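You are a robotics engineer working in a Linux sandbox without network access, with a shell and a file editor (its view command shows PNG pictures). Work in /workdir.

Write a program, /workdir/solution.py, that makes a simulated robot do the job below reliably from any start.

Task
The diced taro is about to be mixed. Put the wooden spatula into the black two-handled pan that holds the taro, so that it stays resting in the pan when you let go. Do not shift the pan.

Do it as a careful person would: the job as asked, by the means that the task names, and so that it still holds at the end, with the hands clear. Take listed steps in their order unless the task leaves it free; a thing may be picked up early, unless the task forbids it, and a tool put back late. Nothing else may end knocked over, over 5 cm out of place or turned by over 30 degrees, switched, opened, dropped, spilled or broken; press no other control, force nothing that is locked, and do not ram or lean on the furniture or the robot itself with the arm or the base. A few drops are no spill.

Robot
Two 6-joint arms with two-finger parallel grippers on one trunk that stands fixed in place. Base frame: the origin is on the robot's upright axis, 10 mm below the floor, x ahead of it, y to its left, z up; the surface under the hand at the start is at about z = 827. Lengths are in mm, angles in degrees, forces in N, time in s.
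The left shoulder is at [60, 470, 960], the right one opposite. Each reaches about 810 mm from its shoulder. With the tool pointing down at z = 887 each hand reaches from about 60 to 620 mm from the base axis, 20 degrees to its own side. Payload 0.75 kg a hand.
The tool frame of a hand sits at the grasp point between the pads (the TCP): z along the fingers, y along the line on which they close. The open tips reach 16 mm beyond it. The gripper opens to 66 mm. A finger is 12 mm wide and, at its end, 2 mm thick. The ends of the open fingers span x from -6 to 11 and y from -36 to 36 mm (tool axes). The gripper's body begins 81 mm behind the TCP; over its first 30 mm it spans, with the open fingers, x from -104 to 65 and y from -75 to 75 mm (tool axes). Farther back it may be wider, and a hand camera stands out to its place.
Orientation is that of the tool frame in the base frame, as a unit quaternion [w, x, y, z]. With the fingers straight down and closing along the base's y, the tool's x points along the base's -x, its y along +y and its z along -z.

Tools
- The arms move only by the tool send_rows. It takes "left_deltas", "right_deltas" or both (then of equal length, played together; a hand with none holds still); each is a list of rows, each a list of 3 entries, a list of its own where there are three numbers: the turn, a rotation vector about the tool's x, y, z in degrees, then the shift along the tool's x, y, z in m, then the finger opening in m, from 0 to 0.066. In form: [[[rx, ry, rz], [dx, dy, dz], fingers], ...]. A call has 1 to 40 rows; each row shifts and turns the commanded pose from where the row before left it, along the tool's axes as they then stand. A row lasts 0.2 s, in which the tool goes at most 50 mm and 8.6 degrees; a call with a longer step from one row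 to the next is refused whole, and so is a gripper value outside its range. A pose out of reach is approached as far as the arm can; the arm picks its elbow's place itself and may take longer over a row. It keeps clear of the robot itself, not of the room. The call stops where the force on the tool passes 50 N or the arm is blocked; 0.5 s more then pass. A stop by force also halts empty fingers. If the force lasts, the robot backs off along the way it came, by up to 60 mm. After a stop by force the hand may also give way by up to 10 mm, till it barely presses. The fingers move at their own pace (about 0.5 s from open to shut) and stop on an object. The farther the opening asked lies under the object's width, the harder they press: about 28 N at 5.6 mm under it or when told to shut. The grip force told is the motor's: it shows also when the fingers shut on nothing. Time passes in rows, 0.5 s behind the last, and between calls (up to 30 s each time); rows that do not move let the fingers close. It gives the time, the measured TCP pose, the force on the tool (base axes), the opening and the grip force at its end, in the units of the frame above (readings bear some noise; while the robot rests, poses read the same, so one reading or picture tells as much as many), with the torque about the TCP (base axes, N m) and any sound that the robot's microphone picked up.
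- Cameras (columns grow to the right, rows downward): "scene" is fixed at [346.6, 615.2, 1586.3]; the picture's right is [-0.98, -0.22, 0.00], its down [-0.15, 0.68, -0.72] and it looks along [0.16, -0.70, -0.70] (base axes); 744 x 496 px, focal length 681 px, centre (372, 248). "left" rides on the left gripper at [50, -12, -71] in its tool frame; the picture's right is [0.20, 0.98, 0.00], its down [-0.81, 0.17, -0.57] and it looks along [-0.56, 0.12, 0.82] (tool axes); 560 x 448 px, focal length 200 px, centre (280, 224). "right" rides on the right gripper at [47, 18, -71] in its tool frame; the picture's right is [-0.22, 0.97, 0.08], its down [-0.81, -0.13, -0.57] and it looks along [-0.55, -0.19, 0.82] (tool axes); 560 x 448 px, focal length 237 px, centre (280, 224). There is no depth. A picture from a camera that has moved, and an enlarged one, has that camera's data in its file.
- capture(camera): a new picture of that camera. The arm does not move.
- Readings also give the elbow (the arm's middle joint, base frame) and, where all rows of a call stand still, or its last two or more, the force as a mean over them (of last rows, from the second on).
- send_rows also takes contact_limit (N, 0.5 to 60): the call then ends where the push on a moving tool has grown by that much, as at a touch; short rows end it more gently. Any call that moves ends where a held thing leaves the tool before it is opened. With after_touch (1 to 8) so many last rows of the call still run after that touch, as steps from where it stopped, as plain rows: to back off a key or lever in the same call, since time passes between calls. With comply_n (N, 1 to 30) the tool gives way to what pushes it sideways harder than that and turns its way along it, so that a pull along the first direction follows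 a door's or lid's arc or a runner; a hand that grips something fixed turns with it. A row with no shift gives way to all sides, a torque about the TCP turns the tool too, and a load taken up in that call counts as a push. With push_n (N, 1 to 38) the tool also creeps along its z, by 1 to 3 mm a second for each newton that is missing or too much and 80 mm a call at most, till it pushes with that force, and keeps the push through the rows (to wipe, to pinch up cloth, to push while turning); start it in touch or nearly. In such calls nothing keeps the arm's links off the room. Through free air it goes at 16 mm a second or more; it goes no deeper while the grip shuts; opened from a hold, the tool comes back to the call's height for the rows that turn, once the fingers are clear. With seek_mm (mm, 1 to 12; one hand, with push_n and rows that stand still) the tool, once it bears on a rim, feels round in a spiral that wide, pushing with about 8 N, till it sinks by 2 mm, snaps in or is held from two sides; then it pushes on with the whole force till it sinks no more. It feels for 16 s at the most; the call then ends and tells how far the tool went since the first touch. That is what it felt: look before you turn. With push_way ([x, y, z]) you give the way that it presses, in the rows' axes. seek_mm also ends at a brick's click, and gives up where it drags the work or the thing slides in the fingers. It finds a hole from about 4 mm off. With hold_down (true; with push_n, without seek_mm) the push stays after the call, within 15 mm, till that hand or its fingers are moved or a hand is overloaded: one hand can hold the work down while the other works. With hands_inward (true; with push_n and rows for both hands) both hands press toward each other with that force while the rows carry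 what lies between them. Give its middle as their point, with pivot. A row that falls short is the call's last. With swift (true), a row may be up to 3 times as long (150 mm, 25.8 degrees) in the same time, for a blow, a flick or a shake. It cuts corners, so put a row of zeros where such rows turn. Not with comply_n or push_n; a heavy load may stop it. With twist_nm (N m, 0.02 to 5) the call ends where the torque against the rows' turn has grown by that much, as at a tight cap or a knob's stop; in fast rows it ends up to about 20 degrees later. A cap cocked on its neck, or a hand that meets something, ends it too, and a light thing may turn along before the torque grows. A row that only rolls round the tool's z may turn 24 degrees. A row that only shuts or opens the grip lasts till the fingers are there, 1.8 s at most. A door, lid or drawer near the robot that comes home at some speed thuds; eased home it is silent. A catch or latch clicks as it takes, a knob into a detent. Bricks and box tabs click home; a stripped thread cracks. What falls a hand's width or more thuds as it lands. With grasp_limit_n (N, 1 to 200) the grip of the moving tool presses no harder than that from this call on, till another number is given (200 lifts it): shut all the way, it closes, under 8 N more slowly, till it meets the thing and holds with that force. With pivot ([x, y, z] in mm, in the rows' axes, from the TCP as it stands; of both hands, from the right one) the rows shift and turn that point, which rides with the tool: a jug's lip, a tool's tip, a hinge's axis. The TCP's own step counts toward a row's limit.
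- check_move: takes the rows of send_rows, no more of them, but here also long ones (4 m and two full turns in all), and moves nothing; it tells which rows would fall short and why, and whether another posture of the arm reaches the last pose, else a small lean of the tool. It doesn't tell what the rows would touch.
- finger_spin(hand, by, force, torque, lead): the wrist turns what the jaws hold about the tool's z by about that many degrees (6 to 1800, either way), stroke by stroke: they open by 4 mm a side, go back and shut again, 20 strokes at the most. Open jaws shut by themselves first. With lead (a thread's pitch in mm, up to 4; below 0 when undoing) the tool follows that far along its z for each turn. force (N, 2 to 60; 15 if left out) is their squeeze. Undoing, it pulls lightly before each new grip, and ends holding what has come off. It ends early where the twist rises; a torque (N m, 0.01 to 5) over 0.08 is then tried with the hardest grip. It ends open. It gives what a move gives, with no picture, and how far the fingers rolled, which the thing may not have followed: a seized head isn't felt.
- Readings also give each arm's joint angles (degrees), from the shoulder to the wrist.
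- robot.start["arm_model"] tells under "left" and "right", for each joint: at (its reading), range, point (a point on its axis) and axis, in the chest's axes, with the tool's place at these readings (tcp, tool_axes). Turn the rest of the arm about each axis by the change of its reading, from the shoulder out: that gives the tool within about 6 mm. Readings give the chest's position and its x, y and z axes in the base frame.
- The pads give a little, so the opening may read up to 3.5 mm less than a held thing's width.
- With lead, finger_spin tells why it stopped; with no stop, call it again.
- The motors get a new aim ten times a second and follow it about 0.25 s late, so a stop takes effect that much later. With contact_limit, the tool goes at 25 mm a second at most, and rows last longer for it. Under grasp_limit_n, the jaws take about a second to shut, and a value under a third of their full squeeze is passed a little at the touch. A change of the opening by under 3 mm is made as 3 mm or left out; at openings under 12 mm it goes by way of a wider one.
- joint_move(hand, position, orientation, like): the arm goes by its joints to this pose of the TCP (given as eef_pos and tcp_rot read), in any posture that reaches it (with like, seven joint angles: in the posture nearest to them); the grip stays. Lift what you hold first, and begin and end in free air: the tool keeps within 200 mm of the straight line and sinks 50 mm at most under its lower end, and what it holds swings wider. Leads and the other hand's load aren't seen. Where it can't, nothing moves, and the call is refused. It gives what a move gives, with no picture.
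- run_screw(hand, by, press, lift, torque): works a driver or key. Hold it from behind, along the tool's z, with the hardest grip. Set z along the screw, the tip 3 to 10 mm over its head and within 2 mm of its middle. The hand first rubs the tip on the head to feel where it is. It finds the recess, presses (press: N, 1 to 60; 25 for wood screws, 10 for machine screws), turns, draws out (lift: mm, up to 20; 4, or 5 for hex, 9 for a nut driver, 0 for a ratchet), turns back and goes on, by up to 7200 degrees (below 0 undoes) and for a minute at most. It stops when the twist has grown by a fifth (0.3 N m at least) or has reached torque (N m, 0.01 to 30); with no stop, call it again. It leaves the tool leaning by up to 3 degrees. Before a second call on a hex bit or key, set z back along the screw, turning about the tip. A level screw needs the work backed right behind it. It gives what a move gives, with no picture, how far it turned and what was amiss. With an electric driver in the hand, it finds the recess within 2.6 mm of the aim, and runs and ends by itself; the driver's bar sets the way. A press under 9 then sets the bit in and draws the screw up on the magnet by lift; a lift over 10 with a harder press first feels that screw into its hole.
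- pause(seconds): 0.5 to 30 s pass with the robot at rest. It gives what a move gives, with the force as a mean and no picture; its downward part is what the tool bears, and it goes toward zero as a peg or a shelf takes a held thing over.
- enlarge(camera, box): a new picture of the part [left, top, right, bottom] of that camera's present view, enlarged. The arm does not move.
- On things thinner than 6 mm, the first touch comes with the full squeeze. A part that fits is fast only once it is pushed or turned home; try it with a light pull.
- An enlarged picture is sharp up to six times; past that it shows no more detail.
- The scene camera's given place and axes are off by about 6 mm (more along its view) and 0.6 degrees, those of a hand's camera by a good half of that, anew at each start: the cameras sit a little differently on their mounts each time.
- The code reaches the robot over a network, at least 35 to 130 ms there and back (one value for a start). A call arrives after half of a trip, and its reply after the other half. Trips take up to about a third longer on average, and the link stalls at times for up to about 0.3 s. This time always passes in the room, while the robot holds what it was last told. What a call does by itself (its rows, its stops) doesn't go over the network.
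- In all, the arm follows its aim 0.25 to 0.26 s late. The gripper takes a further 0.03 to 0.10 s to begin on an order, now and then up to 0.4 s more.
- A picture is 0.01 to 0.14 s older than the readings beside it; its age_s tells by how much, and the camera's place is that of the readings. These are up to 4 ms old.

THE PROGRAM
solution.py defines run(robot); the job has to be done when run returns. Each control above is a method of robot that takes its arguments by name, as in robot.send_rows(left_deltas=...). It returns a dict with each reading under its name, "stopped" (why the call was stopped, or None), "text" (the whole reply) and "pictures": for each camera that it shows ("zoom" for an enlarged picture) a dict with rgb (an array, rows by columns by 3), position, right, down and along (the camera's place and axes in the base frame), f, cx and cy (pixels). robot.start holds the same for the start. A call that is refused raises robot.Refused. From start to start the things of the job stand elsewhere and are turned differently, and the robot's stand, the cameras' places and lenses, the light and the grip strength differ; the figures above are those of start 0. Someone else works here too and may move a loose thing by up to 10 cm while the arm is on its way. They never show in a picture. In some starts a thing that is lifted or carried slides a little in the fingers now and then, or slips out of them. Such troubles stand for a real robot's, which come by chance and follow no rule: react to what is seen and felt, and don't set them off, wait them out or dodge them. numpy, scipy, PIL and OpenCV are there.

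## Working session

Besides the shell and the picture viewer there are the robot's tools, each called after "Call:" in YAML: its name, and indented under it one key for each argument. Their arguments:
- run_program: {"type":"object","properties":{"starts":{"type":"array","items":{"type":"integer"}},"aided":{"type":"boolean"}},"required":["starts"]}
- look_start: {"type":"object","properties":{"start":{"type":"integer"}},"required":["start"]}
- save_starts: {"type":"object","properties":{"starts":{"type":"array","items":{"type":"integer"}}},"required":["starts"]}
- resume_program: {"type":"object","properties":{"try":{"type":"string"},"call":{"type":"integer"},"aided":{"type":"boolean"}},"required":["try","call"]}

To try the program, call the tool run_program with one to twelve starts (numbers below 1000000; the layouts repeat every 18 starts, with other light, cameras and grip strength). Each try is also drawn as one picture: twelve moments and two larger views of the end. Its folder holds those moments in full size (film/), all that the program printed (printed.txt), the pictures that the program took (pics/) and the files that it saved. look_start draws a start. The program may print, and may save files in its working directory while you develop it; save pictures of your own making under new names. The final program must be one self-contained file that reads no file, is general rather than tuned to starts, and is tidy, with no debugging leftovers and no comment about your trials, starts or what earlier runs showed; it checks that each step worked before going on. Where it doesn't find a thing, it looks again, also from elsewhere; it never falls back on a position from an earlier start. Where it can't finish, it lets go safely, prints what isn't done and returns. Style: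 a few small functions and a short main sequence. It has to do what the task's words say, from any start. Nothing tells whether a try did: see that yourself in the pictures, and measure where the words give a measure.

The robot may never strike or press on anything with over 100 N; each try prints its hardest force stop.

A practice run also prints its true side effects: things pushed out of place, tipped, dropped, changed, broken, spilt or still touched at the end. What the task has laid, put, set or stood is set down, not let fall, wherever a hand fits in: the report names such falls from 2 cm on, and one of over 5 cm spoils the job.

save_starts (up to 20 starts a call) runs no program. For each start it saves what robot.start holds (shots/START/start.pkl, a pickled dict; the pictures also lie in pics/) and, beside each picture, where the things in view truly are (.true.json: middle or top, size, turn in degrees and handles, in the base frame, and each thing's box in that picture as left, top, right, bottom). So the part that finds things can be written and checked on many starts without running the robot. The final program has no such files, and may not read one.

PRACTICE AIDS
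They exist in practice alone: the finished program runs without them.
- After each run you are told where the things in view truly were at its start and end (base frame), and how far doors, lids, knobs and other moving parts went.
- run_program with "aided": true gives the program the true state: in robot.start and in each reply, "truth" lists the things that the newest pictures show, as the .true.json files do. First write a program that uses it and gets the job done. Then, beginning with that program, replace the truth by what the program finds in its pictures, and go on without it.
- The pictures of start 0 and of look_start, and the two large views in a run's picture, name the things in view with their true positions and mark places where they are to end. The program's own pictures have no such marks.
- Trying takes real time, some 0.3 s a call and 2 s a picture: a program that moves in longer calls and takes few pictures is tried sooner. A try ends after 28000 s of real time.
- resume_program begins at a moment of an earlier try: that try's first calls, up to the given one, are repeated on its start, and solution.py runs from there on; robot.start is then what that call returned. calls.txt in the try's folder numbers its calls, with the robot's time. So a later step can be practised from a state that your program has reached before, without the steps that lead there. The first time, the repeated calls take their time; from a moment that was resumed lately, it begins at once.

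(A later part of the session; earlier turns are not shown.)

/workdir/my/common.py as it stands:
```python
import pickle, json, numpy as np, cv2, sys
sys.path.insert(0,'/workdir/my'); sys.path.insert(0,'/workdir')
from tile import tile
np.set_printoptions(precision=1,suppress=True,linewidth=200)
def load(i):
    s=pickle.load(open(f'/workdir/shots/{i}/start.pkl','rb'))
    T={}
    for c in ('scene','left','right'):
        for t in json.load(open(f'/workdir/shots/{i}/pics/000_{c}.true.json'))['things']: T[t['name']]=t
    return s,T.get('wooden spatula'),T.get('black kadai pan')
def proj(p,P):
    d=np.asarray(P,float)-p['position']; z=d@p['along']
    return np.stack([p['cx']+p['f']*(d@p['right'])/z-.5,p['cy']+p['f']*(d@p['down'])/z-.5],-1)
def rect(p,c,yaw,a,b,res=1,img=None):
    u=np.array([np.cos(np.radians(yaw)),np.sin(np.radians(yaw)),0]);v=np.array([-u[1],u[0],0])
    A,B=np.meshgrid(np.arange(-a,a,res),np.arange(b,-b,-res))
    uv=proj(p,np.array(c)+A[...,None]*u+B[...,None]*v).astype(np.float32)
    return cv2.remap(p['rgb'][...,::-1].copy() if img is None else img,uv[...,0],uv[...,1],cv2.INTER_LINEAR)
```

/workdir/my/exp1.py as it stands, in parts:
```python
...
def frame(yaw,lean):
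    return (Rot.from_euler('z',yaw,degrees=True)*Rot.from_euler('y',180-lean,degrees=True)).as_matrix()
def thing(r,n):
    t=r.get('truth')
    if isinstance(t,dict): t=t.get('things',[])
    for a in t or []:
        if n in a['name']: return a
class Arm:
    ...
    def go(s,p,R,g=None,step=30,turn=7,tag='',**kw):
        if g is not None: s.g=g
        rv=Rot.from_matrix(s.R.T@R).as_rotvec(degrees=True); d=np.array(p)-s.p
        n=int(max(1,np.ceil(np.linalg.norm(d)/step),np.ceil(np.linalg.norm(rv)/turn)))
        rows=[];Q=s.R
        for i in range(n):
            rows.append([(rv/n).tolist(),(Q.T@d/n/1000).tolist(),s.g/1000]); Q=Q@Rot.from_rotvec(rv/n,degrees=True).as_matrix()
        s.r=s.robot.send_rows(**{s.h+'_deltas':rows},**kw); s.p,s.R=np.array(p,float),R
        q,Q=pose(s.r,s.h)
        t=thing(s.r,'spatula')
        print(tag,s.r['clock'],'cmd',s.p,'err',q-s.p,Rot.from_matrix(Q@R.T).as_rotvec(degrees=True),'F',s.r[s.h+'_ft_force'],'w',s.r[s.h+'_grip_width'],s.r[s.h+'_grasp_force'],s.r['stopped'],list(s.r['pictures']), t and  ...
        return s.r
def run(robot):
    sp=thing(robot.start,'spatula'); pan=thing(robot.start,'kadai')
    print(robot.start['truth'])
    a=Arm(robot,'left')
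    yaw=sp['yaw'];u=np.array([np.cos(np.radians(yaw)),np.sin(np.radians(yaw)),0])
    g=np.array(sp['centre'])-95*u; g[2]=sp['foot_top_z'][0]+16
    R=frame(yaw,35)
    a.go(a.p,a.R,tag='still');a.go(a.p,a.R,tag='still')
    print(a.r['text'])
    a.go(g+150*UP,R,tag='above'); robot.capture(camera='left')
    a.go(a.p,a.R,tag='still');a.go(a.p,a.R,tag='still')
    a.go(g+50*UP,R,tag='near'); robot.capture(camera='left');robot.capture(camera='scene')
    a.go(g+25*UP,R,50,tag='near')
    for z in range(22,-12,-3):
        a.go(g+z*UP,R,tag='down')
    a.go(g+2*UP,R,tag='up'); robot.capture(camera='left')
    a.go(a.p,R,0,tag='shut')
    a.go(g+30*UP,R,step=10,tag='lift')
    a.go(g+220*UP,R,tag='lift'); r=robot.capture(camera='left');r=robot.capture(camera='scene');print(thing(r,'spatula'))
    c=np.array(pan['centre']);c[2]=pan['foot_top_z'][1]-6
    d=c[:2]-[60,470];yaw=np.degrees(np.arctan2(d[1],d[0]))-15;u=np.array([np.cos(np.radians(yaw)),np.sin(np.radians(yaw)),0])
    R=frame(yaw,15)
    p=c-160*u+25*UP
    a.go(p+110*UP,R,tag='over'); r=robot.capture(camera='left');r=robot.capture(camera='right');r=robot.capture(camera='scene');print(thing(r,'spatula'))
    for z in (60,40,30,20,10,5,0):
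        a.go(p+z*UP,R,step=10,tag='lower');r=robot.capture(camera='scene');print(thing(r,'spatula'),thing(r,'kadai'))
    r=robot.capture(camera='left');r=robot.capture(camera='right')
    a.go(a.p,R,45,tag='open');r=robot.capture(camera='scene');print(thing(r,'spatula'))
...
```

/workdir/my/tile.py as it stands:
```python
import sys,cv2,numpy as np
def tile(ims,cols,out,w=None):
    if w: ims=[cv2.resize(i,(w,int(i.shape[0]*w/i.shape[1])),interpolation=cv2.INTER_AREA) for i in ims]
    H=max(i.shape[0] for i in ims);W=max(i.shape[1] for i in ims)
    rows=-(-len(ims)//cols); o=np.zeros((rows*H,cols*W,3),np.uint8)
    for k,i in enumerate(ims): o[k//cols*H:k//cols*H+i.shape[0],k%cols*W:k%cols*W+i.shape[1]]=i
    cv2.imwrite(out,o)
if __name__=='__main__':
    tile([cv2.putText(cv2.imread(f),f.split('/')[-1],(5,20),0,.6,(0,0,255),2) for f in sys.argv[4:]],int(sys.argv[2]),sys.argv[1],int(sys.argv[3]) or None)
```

View /workdir/my/a.png

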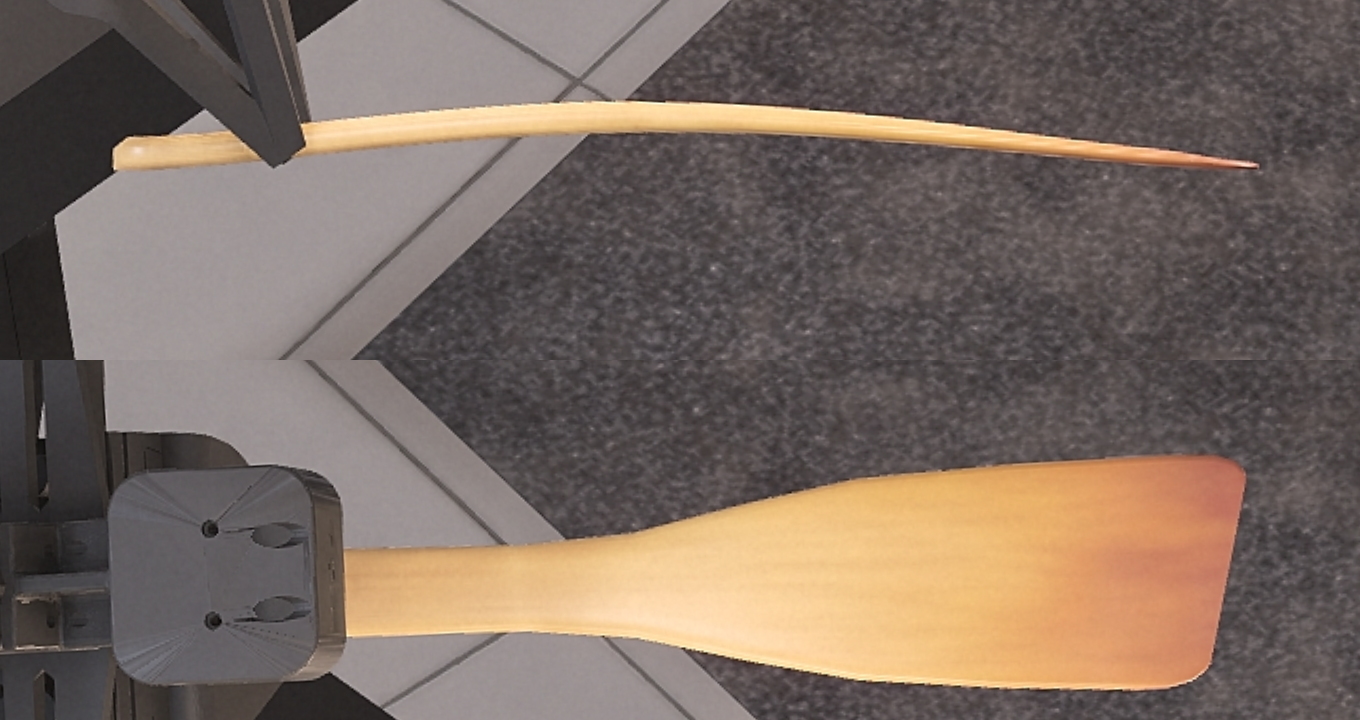

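```bash
cd /workdir && cat > my/see.py <<'EOF'
from collections import namedtuple

import cv2
import numpy as np
from scipy.optimize import differential_evolution
from scipy.spatial.transform import Rotation

UP = np.array([0.0, 0.0, 1.0])
Sighting = namedtuple("Sighting", "centre axes size score")

STATIONS = [0, .01, .04, .2, .37, .45, .53, .65, .76, .92, .97]
HALF_WIDTH = [.010, .028, .041, .039, .038, .045, .061, .087, .096, .102, .095]
ARCH = [-.014, -.014, -.013, -.001, .013, .016, .015, .007, -.003, -.018, -.023]


def turn(yaw, pitch=0.0, roll=0.0):
    angles = np.stack(np.broadcast_arrays(yaw, pitch, roll), -1)
    return Rotation.from_euler("ZYX", angles, degrees=True).as_matrix()


def heading(v):
    return np.degrees(np.arctan2(v[1], v[0]))


def spatula_outline():
    s = np.r_[0, .01, .025, np.linspace(.05, .95, 22)]
    side = np.c_[s - .5, np.interp(s, STATIONS, HALF_WIDTH), np.interp(s, STATIONS, ARCH)]
    tip = np.linspace([.472, -.07, -.024], [.498, .075, -.025], 6)
    return np.vstack([side * [1, -1, 1], tip, side[::-1]])


OUTLINE = spatula_outline()
RIM = turn(np.arange(0, 360, 6))[:, :, 0]


def project(pic, points):
    d = (points - pic["position"]) @ np.c_[pic["right"], pic["down"], pic["along"]]
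    return (pic["f"] * d[..., :2] / np.maximum(d[..., 2:], 1) + [pic["cx"] - .5, pic["cy"] - .5]).astype(np.float32)


def on_level(pic, pixels, z):
    xy = (pixels - [pic["cx"] - .5, pic["cy"] - .5]) / pic["f"]
    rays = xy @ np.array([pic["right"], pic["down"]]) + pic["along"]
    return pic["position"] + rays * (z - pic["position"][2]) / np.minimum(rays[:, 2:], -1e-3)


def sample(image, pixels):
    return cv2.remap(image, pixels.astype(np.float32), None, cv2.INTER_LINEAR, borderValue=np.nan)


def across(pic, image, curves, offsets):
    pixels = project(pic, curves)
    normal = (np.roll(pixels, -1, 1) - np.roll(pixels, 1, 1))[..., ::-1] * np.float32([-1, 1])
    normal /= np.hypot(normal[..., :1], normal[..., 1:]) + 1e-6
    return [sample(image, pixels + float(k) * normal) for k in offsets]


def woodness(pic):
    red, _, blue = cv2.split(cv2.GaussianBlur(pic["rgb"].astype(np.float32), (0, 0), .7))
    cast = np.median((red + 10) / (blue + 10))
    return np.tanh((red - cast * blue) / (.35 * red + 35)).astype(np.float32)


def brightness(pic):
    return np.log(cv2.GaussianBlur(pic["rgb"].astype(np.float32).mean(2), (0, 0), .6) + 20)


def fit(pic, shape, match, guess, spread, draws):
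    def poses(x):
        x = x * spread
        ray = guess.centre + x[:, :2] @ guess.axes[:, :2].T - pic["position"]
        return pic["position"] + ray * np.exp(x[:, 2:3]), guess.axes @ turn(*x[:, 3:].T)

    def cost(x):
        centre, axes = poses(x.T)
        return .03 * (x[4:] ** 2).sum(0) - match(centre[:, None] + guess.size * shape @ axes.transpose(0, 2, 1))

    pool = np.random.default_rng(0).triangular(-1, 0, 1, (draws, 6))
    best = differential_evolution(cost, [(-1, 1)] * 6, init=pool[np.argsort(cost(pool.T))[:60]], maxiter=100, tol=1e-3,
                                  strategy="randtobest1bin", recombination=.9, vectorized=True, updating="deferred", polish=False, seed=0)
    centre, axes = poses(best.x[None])
    return Sighting(centre[0], axes[0], guess.size, -best.fun)


def fit_spatula(pic, guess, spread):
    wood = woodness(pic)

    def match(curves):
        deep, inner, outer, far = across(pic, wood, curves, (-4, -1.2, 1.2, 4))
        return np.nan_to_num(inner - outer + deep - far).mean(1) / 2

    return fit(pic, OUTLINE, match, guess, spread, 2000)


def fit_rim(pic, guess, spread, draws):
    light = brightness(pic)
    width = max(2, 4.5 * pic["f"] / np.linalg.norm(guess.centre - pic["position"]))

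    def match(curves):
        wall, inner, line, outer = across(pic, light, curves, width * np.array([-2, -1, 0, 1]))
        step = np.clip(line - np.maximum(wall, inner) - abs(wall - inner), 0, 1)
        return np.nan_to_num(np.sqrt(step * np.clip(line - outer + .15, 0, 1))).mean(1)

    return fit(pic, RIM, match, guess, spread, draws)


def search_spatula(pic, z, size=288):
    count, labels, stats, _ = cv2.connectedComponentsWithStats((woodness(pic) > .4).astype(np.uint8))
    found = []
    for label in 1 + np.flatnonzero(stats[1:, cv2.CC_STAT_AREA] > 100):
        points = on_level(pic, np.argwhere(labels == label)[:, ::-1], z)
        middle = points.mean(0)
        way = np.linalg.eigh(np.cov(points.T))[1][:, -1]
        if 90 < np.ptp(points @ way) < 600 and np.hypot(*middle[:2]) < 950:
            found += [fit_spatula(pic, Sighting(middle, turn(heading(w)), size, 0), (130, 40, .2, 25, 1, 1)) for w in (way, -way)]
    return sorted(found, key=lambda s: -s.score)


def search_pan(pic, z, size=122):
    xs, ys = np.meshgrid(np.arange(200, 1100, 3), np.arange(-600, 800, 3))
    light = brightness(pic)
    lines = np.minimum(cv2.morphologyEx(light, cv2.MORPH_GRADIENT, np.ones((3, 3))), .7)
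    grid = np.dstack([xs, ys, np.full(xs.shape, z)])
    plan = np.nan_to_num(sample(lines, project(pic, grid)))
    distance = 3 * np.hypot(*np.mgrid[-55:56, -55:56])
    radii = np.arange(.8 * size, 1.25 * size, 3)
    votes = []
    for radius in radii:
        rim, wall, food = abs(distance - radius) < 3, abs(distance - .88 * radius) < 5, distance < .4 * radius
        votes.append(cv2.filter2D(plan, -1, rim / rim.sum() - wall / wall.sum() + .5 * food / food.sum()))
    k, row, column = np.unravel_index(np.argmax(votes), np.shape(votes))
    centre = pic["position"] + (grid[row, column] - pic["position"]) * size / radii[k]
    v=np.max(votes,0); top=v.max(); v[max(0,row-25):row+25,max(0,column-25):column+25]=0
    return fit_rim(pic, Sighting(centre, np.eye(3), size, 0), (12, 12, .06, 0, 1, 1), 2000), top, v.max()
EOF
cat > my/t1.py <<'EOF'
from common import *
from see import *
import time
res={}
for i in range(80):
    s,sp,pan=load(i); p=s['pictures']['scene']
    t=time.time(); f=search_spatula(p,830); t1=time.time(); r,top,sec=search_pan(p,930); t2=time.time()
    a=f[0]; c=p['position']+(a.centre-p['position'])*sp['size'][0]/a.size
    k=(sp['centre'][2]-p['position'][2])/(a.centre[2]-p['position'][2])
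    c2=p['position']+(a.centre-p['position'])*k
    zr=pan['foot_top_z'][1]-15
    kp=(zr-p['position'][2])/(r.centre[2]-p['position'][2]); cp=p['position']+(r.centre-p['position'])*kp
    res[i]=(a,r)
    print(i,'sp %.2f/%.2f'%(a.score,f[1].score),len(f),(c2-sp['centre'])[:2],'L%.3f'%(k*a.size/sp['size'][0]),'yaw %.0f'%((heading(a.axes[:,0])-sp['yaw']+180)%360-180),'| pan %.2f %.2f/%.2f'%(r.score,top,sec),cp[:2]-pan['centre'][:2],'R%.3f'%(2*kp*r.size/pan['size'][0]),'%.1f %.1f'%(t1-t,t2-t1))
pickle.dump(res,open('/workdir/my/res.pkl','wb'))
EOF
cd my && python3 t1.py
```

```text
0 sp 0.41/0.19 2 [ 3.7 -5.7] L1.040 yaw 0 | pan 0.68 0.62/0.27 [ 2.7 -2.2] R0.984 0.1 0.2
1 sp 0.58/0.42 6 [ 2.5 -7.8] L1.018 yaw 0 | pan 0.56 0.63/0.36 [-0.5 -6.7] R0.974 0.3 0.1
2 sp 0.48/0.37 6 [ 9.4 -4.6] L0.993 yaw 1 | pan 0.60 0.62/0.41 [ 5.3 -2.2] R0.981 0.3 0.2
3 sp 0.33/0.29 2 [ 1.6 12.4] L0.991 yaw 0 | pan 0.58 0.59/0.24 [-0.6  6.8] R0.977 0.1 0.1
4 sp 0.48/0.28 2 [20.9  4.7] L1.015 yaw 1 | pan 0.54 0.55/0.31 [19.2  5.9] R0.990 0.1 0.1
5 sp 0.46/0.23 2 [10.3  2.4] L1.025 yaw 0 | pan 0.51 0.52/0.31 [5.9 3.7] R0.981 0.1 0.1
6 sp 0.57/0.37 4 [-11.1  14.6] L1.022 yaw 0 | pan 0.52 0.56/0.32 [-7.3  8.4] R0.986 0.2 0.1
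7 sp 0.55/0.37 2 [ 9.7 11.1] L1.023 yaw -0 | pan 0.71 0.63/0.26 [9.1 8.6] R0.986 0.1 0.1
8 sp 0.50/0.30 2 [ -4.8 -29. ] L1.006 yaw 0 | pan 0.62 0.61/0.38 [ -6.2 -25.5] R0.978 0.1 0.2
9 sp 0.48/0.28 2 [-2.2  6.1] L1.050 yaw 0 | pan 0.65 0.58/0.30 [1.2 6.2] R0.989 0.1 0.1
10 sp 0.52/0.28 2 [7.2 2.3] L1.034 yaw -1 | pan 0.49 0.45/0.28 [ 5.8 -2.8] R0.986 0.1 0.2
11 sp 0.50/0.31 2 [-10.5 -10.4] L1.036 yaw 0 | pan 0.61 0.66/0.26 [-8.5 -6.6] R0.995 0.1 0.1
12 sp 0.60/0.33 2 [-4.3  3.7] L1.017 yaw 1 | pan 0.66 0.58/0.38 [-5.7  9.2] R0.985 0.1 0.1
13 sp 0.53/0.33 2 [3.6 7.8] L1.008 yaw 0 | pan 0.57 0.48/0.25 [1.  7.1] R0.971 0.1 0.1
14 sp 0.54/0.31 2 [23.4  2.5] L1.012 yaw -0 | pan 0.66 0.66/0.33 [20.9  0.1] R0.982 0.1 0.1
15 sp 0.51/0.29 2 [-5.2  9.7] L1.037 yaw 1 | pan 0.66 0.62/0.43 [-2.8 12.2] R0.999 0.1 0.1
16 sp 0.48/0.28 2 [-4.8 -4.9] L1.023 yaw 0 | pan 0.60 0.54/0.29 [-5.  -2.6] R0.982 0.1 0.1
17 sp 0.59/0.39 2 [ 11.1 -25.2] L1.049 yaw 1 | pan 0.55 0.63/0.32 [ 15.4 -19.9] R1.004 0.1 0.1
18 sp 0.52/0.26 4 [ 15.4 -23.1] L0.985 yaw 0 | pan 0.53 0.59/0.34 [  6.9 -30.3] R0.950 0.2 0.1
19 sp 0.38/0.23 2 [11.   9.5] L1.014 yaw 1 | pan 0.64 0.59/0.34 [10.8  7.4] R0.984 0.1 0.1
20 sp 0.54/0.41 4 [-5.  -8.1] L1.005 yaw 0 | pan 0.60 0.64/0.44 [ -5.  -11.2] R0.981 0.2 0.1
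21 sp 0.55/0.33 2 [-24.8   4.6] L1.024 yaw 1 | pan 0.73 0.66/0.35 [-21.4   1.8] R0.984 0.1 0.1
22 sp 0.48/0.24 2 [-7.5  9.9] L1.029 yaw -1 | pan 0.58 0.60/0.29 [-1.9  2.5] R0.969 0.1 0.2
23 sp 0.48/0.30 2 [ -1.7 -13.4] L1.039 yaw -1 | pan 0.70 0.54/0.27 [ 3.5 -5.1] R1.004 0.1 0.2
24 sp 0.57/0.33 2 [14.5 -9.2] L1.019 yaw 1 | pan 0.68 0.59/0.25 [ 9.4 -7.9] R0.976 0.1 0.1
25 sp 0.57/0.34 2 [  2.7 -19.8] L1.036 yaw -0 | pan 0.38 0.54/0.25 [  4.  -14.1] R0.991 0.1 0.1
26 sp 0.45/0.34 2 [ 12.2 -13.7] L1.007 yaw 1 | pan 0.54 0.60/0.34 [ 3.3 -6.1] R0.981 0.1 0.1
27 sp 0.52/0.32 2 [ 10.4 -16.2] L1.025 yaw -0 | pan 0.62 0.62/0.30 [  5.1 -13.5] R0.979 0.1 0.1
28 sp 0.53/0.31 2 [0.8 7.4] L1.037 yaw -0 | pan 0.56 0.56/0.32 [1.2 9.7] R0.991 0.1 0.1
29 sp 0.46/0.30 6 [ 0.2 -5.1] L1.017 yaw 0 | pan 0.45 0.45/0.24 [-1.7 -6.6] R0.982 0.3 0.1
30 sp 0.54/0.35 4 [-17.    7.6] L1.038 yaw 1 | pan 0.48 0.58/0.37 [-11.6  12.4] R1.005 0.2 0.1
31 sp 0.57/0.29 4 [ -7.1 -13.8] L1.018 yaw 0 | pan 0.58 0.59/0.36 [ -9.6 -11.3] R0.974 0.2 0.1
32 sp 0.58/0.27 2 [5.5 2.4] L1.020 yaw 0 | pan 0.52 0.63/0.33 [4.1 3.9] R0.986 0.1 0.1
33 sp 0.57/0.34 2 [-8.  -7.4] L1.026 yaw 0 | pan 0.64 0.65/0.26 [-6.5 -4.4] R0.981 0.1 0.1
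34 sp 0.49/0.32 2 [ 5.5 -1. ] L1.017 yaw -0 | pan 0.62 0.49/0.26 [ 0.6 -4.5] R0.972 0.1 0.1
35 sp 0.54/0.31 2 [-6.4 -3.8] L1.037 yaw -1 | pan 0.66 0.63/0.24 [-3.8 -0.7] R0.982 0.1 0.1
36 sp 0.41/0.24 2 [-18.3 -11.2] L1.028 yaw 0 | pan 0.63 0.55/0.34 [-16.5  -6.7] R0.991 0.1 0.1
37 sp 0.51/0.25 2 [  5.  -11.6] L1.016 yaw 1 | pan 0.53 0.56/0.31 [ -2.2 -10.4] R0.974 0.1 0.1
38 sp 0.42/0.25 2 [  6.8 -13.3] L1.065 yaw 0 | pan 0.47 0.50/0.24 [ -0.2 -13.2] R0.994 0.1 0.1
39 sp 0.51/0.30 2 [-10.7   7.5] L1.017 yaw 1 | pan 0.74 0.65/0.25 [-11.3   4.6] R0.983 0.1 0.1
40 sp 0.51/0.30 2 [ -4.7 -18. ] L1.034 yaw 1 | pan 0.63 0.58/0.23 [ -0.9 -12.1] R0.996 0.1 0.1
41 sp 0.53/0.29 2 [ 5.6 -6.1] L1.028 yaw 0 | pan 0.58 0.60/0.30 [ 5.1 -1.6] R0.992 0.1 0.1
42 sp 0.40/0.23 2 [-12.3 -23.5] L1.075 yaw -0 | pan 0.57 0.54/0.22 [ -3.4 -21.2] R1.009 0.1 0.1
43 sp 0.54/0.33 2 [22.6 -3.6] L1.015 yaw -0 | pan 0.75 0.70/0.26 [18.  -2.5] R0.981 0.1 0.1
44 sp 0.52/0.31 2 [-9.6  4.6] L1.027 yaw -0 | pan 0.60 0.60/0.51 [-2.7  5.3] R0.990 0.1 0.1
45 sp 0.50/0.33 2 [ 2.8 -4.4] L0.997 yaw -1 | pan 0.55 0.61/0.39 [  2.  -14.4] R0.969 0.1 0.1
46 sp 0.34/0.19 2 [0.3 6.8] L1.005 yaw -1 | pan 0.55 0.54/0.24 [-3.6 -4. ] R0.974 0.1 0.1
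47 sp 0.45/0.30 2 [9.4 0.7] L1.014 yaw 0 | pan 0.60 0.50/0.26 [ 6.2 -1.9] R0.978 0.1 0.1
48 sp 0.55/0.34 4 [-6.2  4.1] L1.047 yaw 1 | pan 0.63 0.61/0.31 [-0.7 16.4] R1.014 0.2 0.1
49 sp 0.46/0.32 2 [ 0.6 -2.4] L1.020 yaw 0 | pan 0.50 0.61/0.32 [1.9 2.4] R0.992 0.1 0.1
50 sp 0.51/0.29 2 [ -4.7 -12.8] L1.026 yaw -1 | pan 0.67 0.55/0.23 [ -2. -11.] R0.994 0.1 0.1
51 sp 0.63/0.33 2 [-0.3  2.7] L1.019 yaw 1 | pan 0.49 0.55/0.30 [-0.8  4.4] R0.987 0.1 0.1
52 sp 0.50/0.25 2 [10.6 17.2] L1.027 yaw -0 | pan 0.53 0.60/0.39 [13.2 18. ] R0.996 0.1 0.1
53 sp 0.52/0.28 2 [-5.3  7.8] L1.035 yaw -1 | pan 0.63 0.54/0.30 [-1.6  8.1] R0.995 0.1 0.1
54 sp 0.46/0.28 2 [  4.  -19.3] L0.994 yaw -0 | pan 0.46 0.55/0.32 [  0.1 -15.4] R0.972 0.1 0.1
55 sp 0.44/0.24 2 [ 6.2 14. ] L1.019 yaw 0 | pan 0.65 0.50/0.23 [4.9 8.1] R0.979 0.1 0.1
56 sp 0.59/0.46 2 [-0.6 -5.6] L1.010 yaw 0 | pan 0.64 0.65/0.40 [-1.2 -4.9] R0.987 0.1 0.1
57 sp 0.62/0.33 2 [-11.6 -10.2] L1.045 yaw 1 | pan 0.56 0.63/0.36 [-6.3 -6.5] R0.995 0.1 0.1
58 sp 0.45/0.25 2 [8.2 7.2] L1.018 yaw -0 | pan 0.62 0.55/0.29 [8.8 8.6] R0.990 0.1 0.1
59 sp 0.46/0.27 2 [-8.9 10.4] L0.992 yaw 1 | pan 0.55 0.56/0.24 [-9.  5.] R0.979 0.1 0.1
60 sp 0.57/0.33 2 [-1.4 -7.8] L1.025 yaw 1 | pan 0.64 0.60/0.28 [-5.4 -6. ] R0.967 0.1 0.1
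61 sp 0.47/0.30 2 [-11.  13.] L1.032 yaw 1 | pan 0.41 0.54/0.32 [-12.2  15.5] R0.990 0.1 0.1
62 sp 0.55/0.30 2 [14.5 -7.5] L1.007 yaw 0 | pan 0.57 0.63/0.57 [12.4 -6.7] R0.980 0.1 0.1
63 sp 0.52/0.34 2 [-13.9 -20.2] L1.034 yaw 0 | pan 0.67 0.60/0.25 [-11.9 -17. ] R0.986 0.1 0.1
64 sp 0.51/0.27 2 [  7.8 -10.3] L1.041 yaw -0 | pan 0.48 0.42/0.22 [  6.5 -10.5] R0.988 0.1 0.1
65 sp 0.51/0.33 2 [-12.2  -7.4] L1.024 yaw 0 | pan 0.57 0.52/0.30 [-9.5 -7. ] R0.986 0.1 0.1
66 sp 0.47/0.31 2 [-5.3 -8.5] L1.024 yaw -0 | pan 0.51 0.57/0.34 [-1.3 -6.8] R0.992 0.1 0.2
67 sp 0.55/0.35 2 [-10.    0.6] L1.026 yaw -0 | pan 0.61 0.67/0.26 [-7.2  2.5] R0.987 0.1 0.1
68 sp 0.51/0.26 2 [6.3 2.6] L1.033 yaw -0 | pan 0.51 0.56/0.32 [6.  2.2] R0.983 0.1 0.1
69 sp 0.46/0.27 2 [-2.   8.3] L1.015 yaw 0 | pan 0.73 0.58/0.25 [-4.   6.1] R0.976 0.1 0.1
70 sp 0.48/0.30 2 [3.  1.9] L1.049 yaw 0 | pan 0.42 0.56/0.32 [0.9 2.6] R0.995 0.1 0.1
71 sp 0.52/0.27 2 [-9.7 -0.6] L1.020 yaw 1 | pan 0.50 0.59/0.35 [-13.2   2. ] R0.979 0.1 0.1
72 sp 0.50/0.24 2 [-13.    0.3] L1.035 yaw 1 | pan 0.60 0.63/0.36 [-12.4   5. ] R0.992 0.1 0.1
73 sp 0.49/0.24 2 [ -3.7 -16.1] L1.014 yaw 0 | pan 0.59 0.60/0.32 [ -7.6 -16.8] R0.973 0.1 0.1
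74 sp 0.51/0.39 4 [-9.3 -8.3] L1.012 yaw 1 | pan 0.58 0.65/0.41 [ -9.3 -12.3] R0.984 0.2 0.1
75 sp 0.70/0.29 4 [ 0.  -3.5] L1.015 yaw -0 | pan 0.62 0.59/0.36 [  1.6 -11.5] R0.966 0.2 0.1
76 sp 0.50/0.27 2 [-0.4  7.2] L1.029 yaw -0 | pan 0.63 0.56/0.29 [2.1 5.7] R0.985 0.1 0.1
77 sp 0.56/0.32 8 [24.1  2.6] L1.000 yaw -0 | pan 0.70 0.65/0.26 [15.4 -0.1] R0.968 0.4 0.1
78 sp 0.50/0.26 2 [4.9 0.8] L1.035 yaw 1 | pan 0.56 0.58/0.27 [4.6 2.9] R0.989 0.1 0.1
79 sp 0.49/0.26 2 [-12. -11.] L1.031 yaw -0 | pan 0.64 0.53/0.23 [-9.8 -5.8] R0.984 0.1 0.1
```

```bash
cd /workdir && cat > my/t2.py <<'EOF'
from common import *
from see import *
import time
res=pickle.load(open('/workdir/my/res.pkl','rb'))
ims=[]
for i in range(36):
    s,sp,pan=load(i); a,r=res[i]
    p=s['pictures']['left']
    c=np.array(pan['centre']);c[2]=pan['foot_top_z'][1]-15
    t=time.time()
    f=fit_rim(p,r._replace(axes=np.eye(3),size=pan['size'][0]*.492),(130,90,.15,0,8,8),20000)
    out=f'{i} pan {f.score:.2f} {f.centre-c} tilt {np.degrees(f.axes[:2,2])} {time.time()-t:.1f}s'
    for h in ('left','right'):
        p=s['pictures'][h]
        g=fit_spatula(p,a._replace(size=sp['size'][0]),(90,90,.25,10,8,5))
        out+=f' | {h[0]} {g.score:.2f} {g.centre-sp["centre"]} {(heading(g.axes[:,0])-sp["yaw"]+180)%360-180:.1f} {np.degrees(g.axes[2,0]):.1f}'
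        if h=='left' and i<12:
            im=p['rgb'][...,::-1].copy()
            for q in np.vstack([project(p,f.centre+f.size*RIM@f.axes.T),project(p,g.centre+g.size*OUTLINE@g.axes.T)]): cv2.circle(im,tuple(np.round(q).astype(int).tolist()),1,(0,0,255),-1)
            ims.append(im[:340,:400])
    print(out)
tile(ims,4,'/workdir/my/a.png',360)
EOF
cd my && python3 t2.py
```

```text
0 pan 0.36 [-26.6  25.6 -33. ] tilt [5.2 1.2] 0.3s | l 0.45 [-31.1  17.2  11.4] 3.7 0.8 | r 0.47 [  3.9 -19.6  13.5] -4.3 5.1
1 pan 0.38 [-1.6 -0.8 -0.9] tilt [ 1.2 -0.9] 0.2s | l 0.40 [-9.4 18.1 18.7] -2.9 2.3 | r 0.58 [  6.3 -11.4  29. ] 0.5 3.9
2 pan 0.53 [-4.3  3.9 -7.5] tilt [ 0.9 -1.4] 0.2s | l 0.53 [-8.3 17.8 14.4] -1.9 4.1 | r 0.15 [109.5  86.4 -94.5] 9.3 1.7
3 pan 0.34 [-3.2 10.3  8.3] tilt [-0.4 -0.6] 0.2s | l 0.51 [-5.  13.7 28.1] 0.9 -3.7 | r 0.54 [0.2 9.3 2.9] -1.4 2.5
4 pan 0.52 [  6.6 -13.4  13.2] tilt [-2.3 -0.4] 0.2s | l 0.41 [-2.9  1.5 19. ] -5.4 2.4 | r 0.54 [  8.7 -20.6  40. ] -0.9 0.9
5 pan 0.15 [-16.  -70.3 -16.6] tilt [3.2 5.9] 0.2s | l 0.20 [ -31.3 -109.8  -69.2] -8.8 1.2 | r 0.45 [ 6.6 -9.1 16.9] 0.9 3.0
6 pan 0.32 [ -3.3  -2.4 -25.6] tilt [ 3.1 -1.6] 0.2s | l 0.60 [-14.2  21.   -0.2] -3.7 2.7 | r 0.42 [  8.7   1.6 -11.4] -1.6 8.0
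7 pan 0.57 [ 6.6  1.1 25.2] tilt [-3.1  1.9] 0.2s | l 0.54 [ 10.9 -17.9  24.7] 3.3 2.6 | r 0.08 [ -3.8  32.6 -44.3] -2.7 -0.1
8 pan 0.22 [  1.2 -20.2  -9.8] tilt [0.5 1. ] 0.2s | l 0.45 [-18.2  -4.   20.1] 0.2 4.2 | r 0.47 [-17.6 -15.4   1.3] 2.0 0.9
9 pan 0.35 [-8.3 11.  -9.6] tilt [1.3 0.5] 0.2s | l 0.49 [-7.7  4.5  9.8] 0.9 3.1 | r 0.53 [ 4.9  4.6 22.2] -0.2 2.8
10 pan 0.32 [10.6 -2.4 10. ] tilt [-1.4 -1. ] 0.2s | l 0.39 [ 3.2 21.9 24.7] 0.1 -1.9 | r 0.36 [-11.5  21.3  33.9] 1.7 0.3
11 pan 0.46 [  3.6 -20.5  -1.4] tilt [ 0.2 -0.4] 0.2s | l 0.54 [-13.8   2.8  19.4] -1.7 -3.6 | r 0.46 [  2.9 -19.5   5.5] 0.9 2.2
12 pan 0.41 [14.1 15.   7.6] tilt [-1.4 -1.3] 0.2s | l 0.36 [13.2 10.8 21.9] 2.1 0.7 | r 0.45 [-9.4 22.7 20.3] 2.1 -0.2
13 pan 0.39 [ 4.  -5.6  8.4] tilt [-1.2  0.8] 0.2s | l 0.23 [ 0.6 -5.5 10.3] -0.9 -0.1 | r 0.41 [  3.9 -30.8   4.6] 4.3 2.4
14 pan 0.33 [ -8.5 -26.  -16.3] tilt [2.5 0.8] 0.2s | l 0.42 [-29.7   0.3  24.7] -4.0 2.7 | r 0.54 [-12.1   8.8  20.8] 2.4 5.1
15 pan 0.16 [ 5.1 24.6 -4.4] tilt [ 0.7 -1.6] 0.2s | l 0.48 [ 0.8 27.1 10.9] 1.4 -1.5 | r 0.46 [ 5.5  4.2 26.5] -0.4 6.7
16 pan 0.40 [-10.7   0.1  -5.2] tilt [1.3 2. ] 0.2s | l 0.51 [-18.3  -3.2  27.2] 2.9 -1.3 | r 0.35 [-3.7 28.7 48.5] -0.9 -0.1
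17 pan 0.24 [  0.7 -15.5   5.7] tilt [-0.9 -2.5] 0.2s | l 0.40 [-13.   15.7   2.9] -4.3 0.5 | r 0.37 [ 20.9 -28.6 -41.4] -1.5 -1.7
18 pan 0.28 [-19.6  26.2 -35.9] tilt [5.1 2. ] 0.2s | l 0.44 [-26.6  16.9  18. ] 4.4 2.0 | r 0.39 [ 19.  -43.5 -17.7] -4.5 3.9
19 pan 0.26 [ -0.    2.3 -17.2] tilt [ 1.2 -0.3] 0.2s | l 0.28 [  2.4   3.1 -25.7] -0.4 -0.8 | r 0.51 [19.6 -8.5 27.4] 0.3 3.6
20 pan 0.26 [  7.5   8.9 -16.3] tilt [ 0.4 -1.5] 0.2s | l 0.32 [-3.  27.2 20.2] -0.5 0.6 | r 0.17 [ 39.7   5.  -41.6] -1.3 -1.4
21 pan 0.19 [  7.    9.7 -11.4] tilt [-1.4  0. ] 0.2s | l 0.44 [-4.3 20.2 28.1] -0.2 -5.8 | r 0.52 [-11.   12.5  21.3] -1.0 0.9
22 pan 0.44 [  5.1 -16.7  12.9] tilt [-2.  -0.4] 0.2s | l 0.35 [-6.2  2.6 20.9] -5.2 1.5 | r 0.52 [  9.6 -11.2  33.1] -1.0 0.8
23 pan 0.24 [-28.3 -68.3  -8.3] tilt [3.6 5.4] 0.2s | l 0.30 [-46.7 -45.2  21.9] -4.6 -4.0 | r 0.50 [ 2.3 -5.5 26. ] 0.6 3.9
24 pan 0.32 [-11.8  -3.4 -24.3] tilt [ 2.6 -1.6] 0.2s | l 0.46 [-22.7  18.2  -5.6] -2.8 0.9 | r 0.60 [ 3.   3.2 29.2] -0.8 1.9
25 pan 0.55 [16.6 -0.6 20.1] tilt [-3.5  2.3] 0.2s | l 0.57 [ 20.8 -20.5  19.1] 3.4 2.4 | r 0.04 [-43.9 -77.8  59.8] 4.8 0.1
26 pan 0.37 [ -1.7 -22.9  -5.8] tilt [0.4 1.7] 0.2s | l 0.34 [-24.7  -0.5  32.2] -1.9 0.1 | r 0.50 [-14.7 -14.2  -0.3] 1.9 1.7
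27 pan 0.25 [  1.    9.6 -18.5] tilt [1.3 0.7] 0.2s | l 0.46 [-0.6  7.1  3.6] 0.2 3.5 | r 0.14 [ 13.1  59.8 -74.4] -0.3 0.1
28 pan 0.39 [10.1  0.1 16.4] tilt [-1.6 -0.7] 0.2s | l 0.36 [ 6.8  7.3 12.7] -1.7 -0.3 | r 0.40 [-12.   17.6  35. ] 0.2 2.6
29 pan 0.45 [ -4.  -14.7   0. ] tilt [ 0.4 -0.6] 0.1s | l 0.59 [-22.6  10.1  25.9] -1.5 -5.1 | r 0.49 [  0.6 -19.2  15.9] 0.9 1.6
30 pan 0.27 [ 5.1 16.6 15. ] tilt [-1.3 -0.6] 0.2s | l 0.49 [ 4.7  7.2 24.2] 4.7 5.5 | r 0.48 [-4.7 22.  15.1] 2.1 0.4
31 pan 0.41 [ -4.9 -14.6  13.9] tilt [-1.3  0.9] 0.2s | l 0.30 [-14.  -10.2  24.8] 0.6 2.4 | r 0.33 [  1.4 -22.3   2.8] 1.9 0.3
32 pan 0.45 [ -7.  -25.7 -12. ] tilt [2.  0.6] 0.2s | l 0.39 [-24.1  -4.5  17.1] -3.5 1.8 | r 0.48 [-12.6  10.4  21.7] 1.6 4.2
33 pan 0.31 [ 6.  22.7 -8.8] tilt [ 1.  -1.1] 0.2s | l 0.42 [ 3.3 25.7  1.2] 1.1 -1.0 | r 0.49 [12.3  6.3 18.4] 0.4 5.3
34 pan 0.52 [-6.5  4.3 -9. ] tilt [1.3 1.5] 0.2s | l 0.52 [-15.2   3.4  19.1] 2.3 -1.3 | r 0.38 [-8.5 26.7 59. ] -0.8 -0.3
35 pan 0.25 [  4.7 -18.7   7. ] tilt [-0.7 -2.5] 0.2s | l 0.33 [-13.1  10.8   5.5] -3.2 2.1 | r 0.37 [  7.9 -11.1  -0.3] -0.1 -0.3
```

View /workdir/my/a.png

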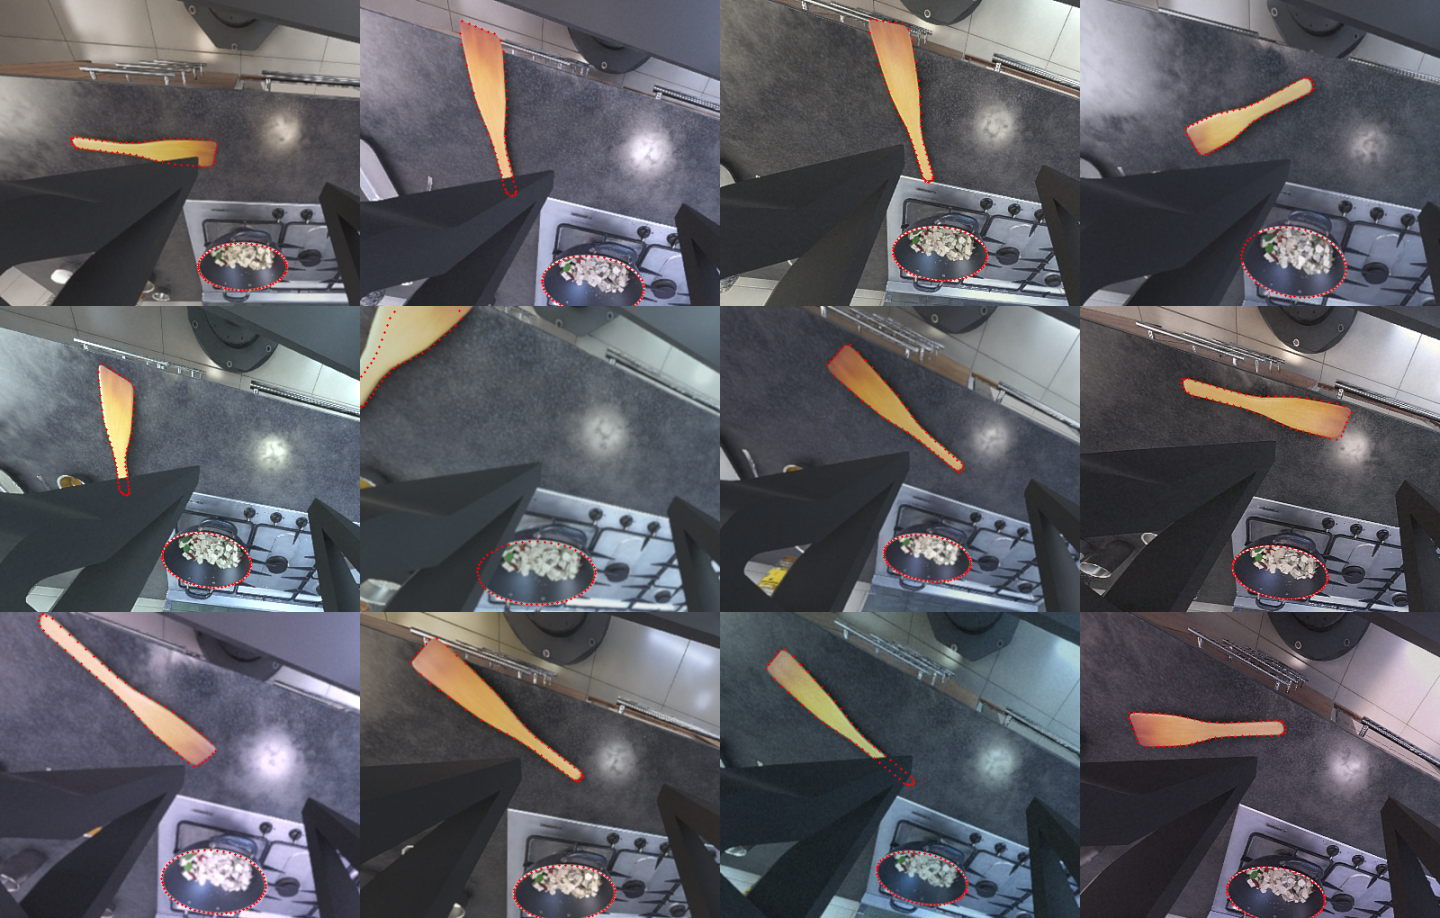

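```bash
cd /workdir && python3 - <<'EOF'
s=open('/workdir/my/exp1.py').read()
s=s[:s.index('def run(')].replace("        print(tag,","        0 and print(tag,")+'''
def run(robot):
    pan=thing(robot.start,'kadai')
    a=Arm(robot,'left'); b=Arm(robot,'right'); out=[]
    def snap(tag):
        robot.pause(seconds=.5)
        r=robot.capture(camera='left'); out.append((tag,r,pan))
    b.go([300,-400,1130],frame(0,0))
    a.go([330,100,1130],frame(0,0));snap('p0')
    a.go([450,100,1150],frame(0,-10));snap('p1')
    a.go([480,250,1150],frame(-60,-10));snap('p2')
    a.go([480,350,1120],frame(-70,10));snap('p3')
    a.go([380,50,1100],frame(40,-10));snap('p4')
    a.go([550,350,1100],frame(-70,25));snap('p5')
    c=np.array(pan['centre']);c[2]=pan['foot_top_z'][1]-15
    yaw=-52;u=np.array([np.cos(np.radians(yaw)),np.sin(np.radians(yaw)),0])
    a.go(c-160*u+150*UP,frame(yaw,35));snap('h150')
    a.go(c-160*u+100*UP,frame(yaw,35));snap('h100')
    pickle.dump(out,open('views.pkl','wb'))
'''
open('/workdir/solution.py','w').write(s)
EOF
```

```text
(no output)
```

Call:
run_program:
  starts: [0,23]
  aided: true

```text
start 0: the program ran to its end; ended at 29 s after 25 calls; force stops 0; side effects: none; picture: runs/008_start0/film.png
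truly, at the start (base frame, mm): wooden spatula middle [409.0, -100.0, 835.0], turned 93.0 degrees; black kadai pan middle [684.0, 141.0, 902.0], turned -84.0 degrees; front right burner knob middle [544.0, 217.0, 841.0], turned to 0.0 degrees (shut 0.0, open 180.0); back right burner knob middle [536.0, 296.0, 841.0], turned to 0.0 degrees (shut 0.0, open 180.0)
truly, at the end (base frame, mm): wooden spatula middle [409.0, -100.0, 835.0], turned 93.0 degrees; black kadai pan middle [684.0, 141.0, 902.0], turned -84.0 degrees; back right burner knob middle [536.0, 296.0, 841.0], turned to 0.0 degrees (shut 0.0, open 180.0); front right burner knob middle [544.0, 217.0, 841.0], turned to 0.0 degrees (shut 0.0, open 180.0); centre burner cap middle [759.0, 395.0, 838.0], turned -84.0 degrees; middle pan support middle [770.0, 400.0, 844.0], turned -84.0 degrees; right pan support middle [796.0, 149.0, 844.0], turned -84.0 degrees; steel spoon rest middle [629.0, -409.0, 835.0], turned 20.0 degrees
truly, parts that move: front right burner knob turns from 0 (shut) to 180 (open) degrees: 0 at the start, 0 to 0 on the way, 0 at the end; back right burner knob turns from 0 (shut) to 180 (open) degrees: 0 at the start, 0 to 0 on the way, 0 at the end; back left burner knob turns from 0 (shut) to 180 (open) degrees: 0 at the start, 0 to 0 on the way, 0 at the end; front left burner knob turns from 0 (shut) to 180 (open) degrees: 0 at the start, 0 to 0 on the way, 0 at the end; middle burner knob turns from 0 (shut) to 180 (open) degrees: 0 at the start, 0 to 0 on the way, 0 at the end

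start 23: the program ran to its end; ended at 27 s after 25 calls; force stops 0; side effects: none; picture: runs/008_start23/film.png
truly, at the start (base frame, mm): wooden spatula middle [336.0, -138.0, 839.0], turned 146.0 degrees; black kadai pan middle [658.0, 124.0, 908.0], turned -89.0 degrees; front right burner knob middle [524.0, 215.0, 847.0], turned to 0.0 degrees (shut 0.0, open 180.0); back right burner knob middle [523.0, 296.0, 847.0], turned to 0.0 degrees (shut 0.0, open 180.0); steel cup of turmeric middle [571.0, -209.0, 849.0], turned -136.0 degrees
truly, at the end (base frame, mm): wooden spatula middle [336.0, -138.0, 839.0], turned 146.0 degrees; black kadai pan middle [658.0, 124.0, 908.0], turned -89.0 degrees; front right burner knob middle [524.0, 215.0, 847.0], turned to 0.0 degrees (shut 0.0, open 180.0); back right burner knob middle [523.0, 296.0, 847.0], turned to 0.0 degrees (shut 0.0, open 180.0); centre burner cap middle [758.0, 375.0, 843.0], turned -89.0 degrees; right pan support middle [773.0, 122.0, 849.0], turned -89.0 degrees; middle pan support middle [770.0, 379.0, 849.0], turned -89.0 degrees; steel cup of turmeric middle [571.0, -209.0, 849.0], turned -136.0 degrees; steel spoon rest middle [632.0, -420.0, 840.0], turned -1.0 degrees
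truly, parts that move: front right burner knob turns from 0 (shut) to 180 (open) degrees: 0 at the start, 0 to 0 on the way, 0 at the end; back right burner knob turns from 0 (shut) to 180 (open) degrees: 0 at the start, 0 to 0 on the way, 0 at the end; middle burner knob turns from 0 (shut) to 180 (open) degrees: 0 at the start, 0 to 0 on the way, 0 at the end; back left burner knob turns from 0 (shut) to 180 (open) degrees: 0 at the start, 0 to 0 on the way, 0 at the end; front left burner knob turns from 0 (shut) to 180 (open) degrees: 0 at the start, 0 to 0 on the way, 0 at the end; top drawer slides from 0 (shut) to 451 (open) mm: 0 at the start, 0 to 0 on the way, 0 at the end
```

```bash
cd /workdir && python3 - <<'EOF'
s=open('my/see.py').read()
a=s.index('def woodness');b=s.index('def brightness')
s=s[:a]+'''def woodness(pic):
    red, _, blue = cv2.split(cv2.GaussianBlur(pic["rgb"].astype(np.float32), (0, 0), .7))
    cast = np.median((red + 10) / (blue + 10))
    return (red - cast * blue) / 80


'''+s[b:]
s=s.replace('''    wood = woodness(pic)

    def match(curves):
        deep, inner, outer, far = across(pic, wood, curves, (-4, -1.2, 1.2, 4))
        return np.nan_to_num(inner - outer + deep - far).mean(1) / 2
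''','''    wood, light = woodness(pic), np.exp(brightness(pic)) / 80

    def match(curves):
        inside, outside = across(pic, wood, curves, (-3, 3))
        inner, outer = across(pic, light, curves, (-.8, .8))
        return np.nan_to_num(np.tanh(1.5 * (inside - outside)) * (1 + np.tanh(abs(inner - outer)))).mean(1) / 2
''').replace('woodness(pic) > .4','woodness(pic) > .45')
open('my/see.py','w').write(s)
EOF
cat > my/t3.py <<'EOF'
from common import *
from see import *
ims=[]
for run,i in (('008_start0',0),('008_start23',23)):
  s,sp,_=load(i)
  for tag,r,pan in pickle.load(open(f'/workdir/runs/{run}/views.pkl','rb')):
    p=r['pictures']['left']; w,x,y,z=r['left_tcp_rot']; Q=Rotation.from_quat([x,y,z,w]).as_matrix()
    c=np.array(pan['centre']);c[2]=pan['foot_top_z'][1]-15
    f=fit_rim(p,Sighting(c,np.eye(3),pan['size'][0]*.492,0),(110,110,.12,0,12,12),30000)
    g=fit_spatula(p,Sighting(np.array(sp['centre']),turn(sp['yaw']),sp['size'][0],0),(90,90,.15,10,8,5))
    A=[f.centre-p['position'],f.axes[:,2]*300];B=[c-p['position'],UP*300]
    if g.score>.4: A.append(g.centre-p['position']);B.append(sp['centre']-p['position'])
    R,rs=Rotation.align_vectors(A,B); w=R.as_rotvec(degrees=True)
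    print(i,tag,'%.2f %.2f'%(f.score,g.score),'pan err',f.centre-c,'sp',g.centre-sp['centre'],'w',w,'tool',Q.T@w,'res',R.inv().apply(A[0])-B[0],np.round(r['left_joint angles']))
    im=p['rgb'][...,::-1].copy()
    for q in np.vstack([project(p,f.centre+f.size*RIM@f.axes.T)]): cv2.circle(im,tuple(np.round(q).astype(int).tolist()),1,(0,0,255),-1)
    if tag in('p1','p3','h150','h100'): ims.append(im)
tile(ims,4,'/workdir/my/a.png',380)
EOF
cd my && python3 t3.py
```

```text
Traceback (most recent call last):
  File "/workdir/my/t3.py", line 7, in <module>
    p=r['pictures']['left']; w,x,y,z=r['left_tcp_rot']; Q=Rotation.from_quat([x,y,z,w]).as_matrix()
                                     ~^^^^^^^^^^^^^^^^
KeyError: 'left_tcp_rot'
```

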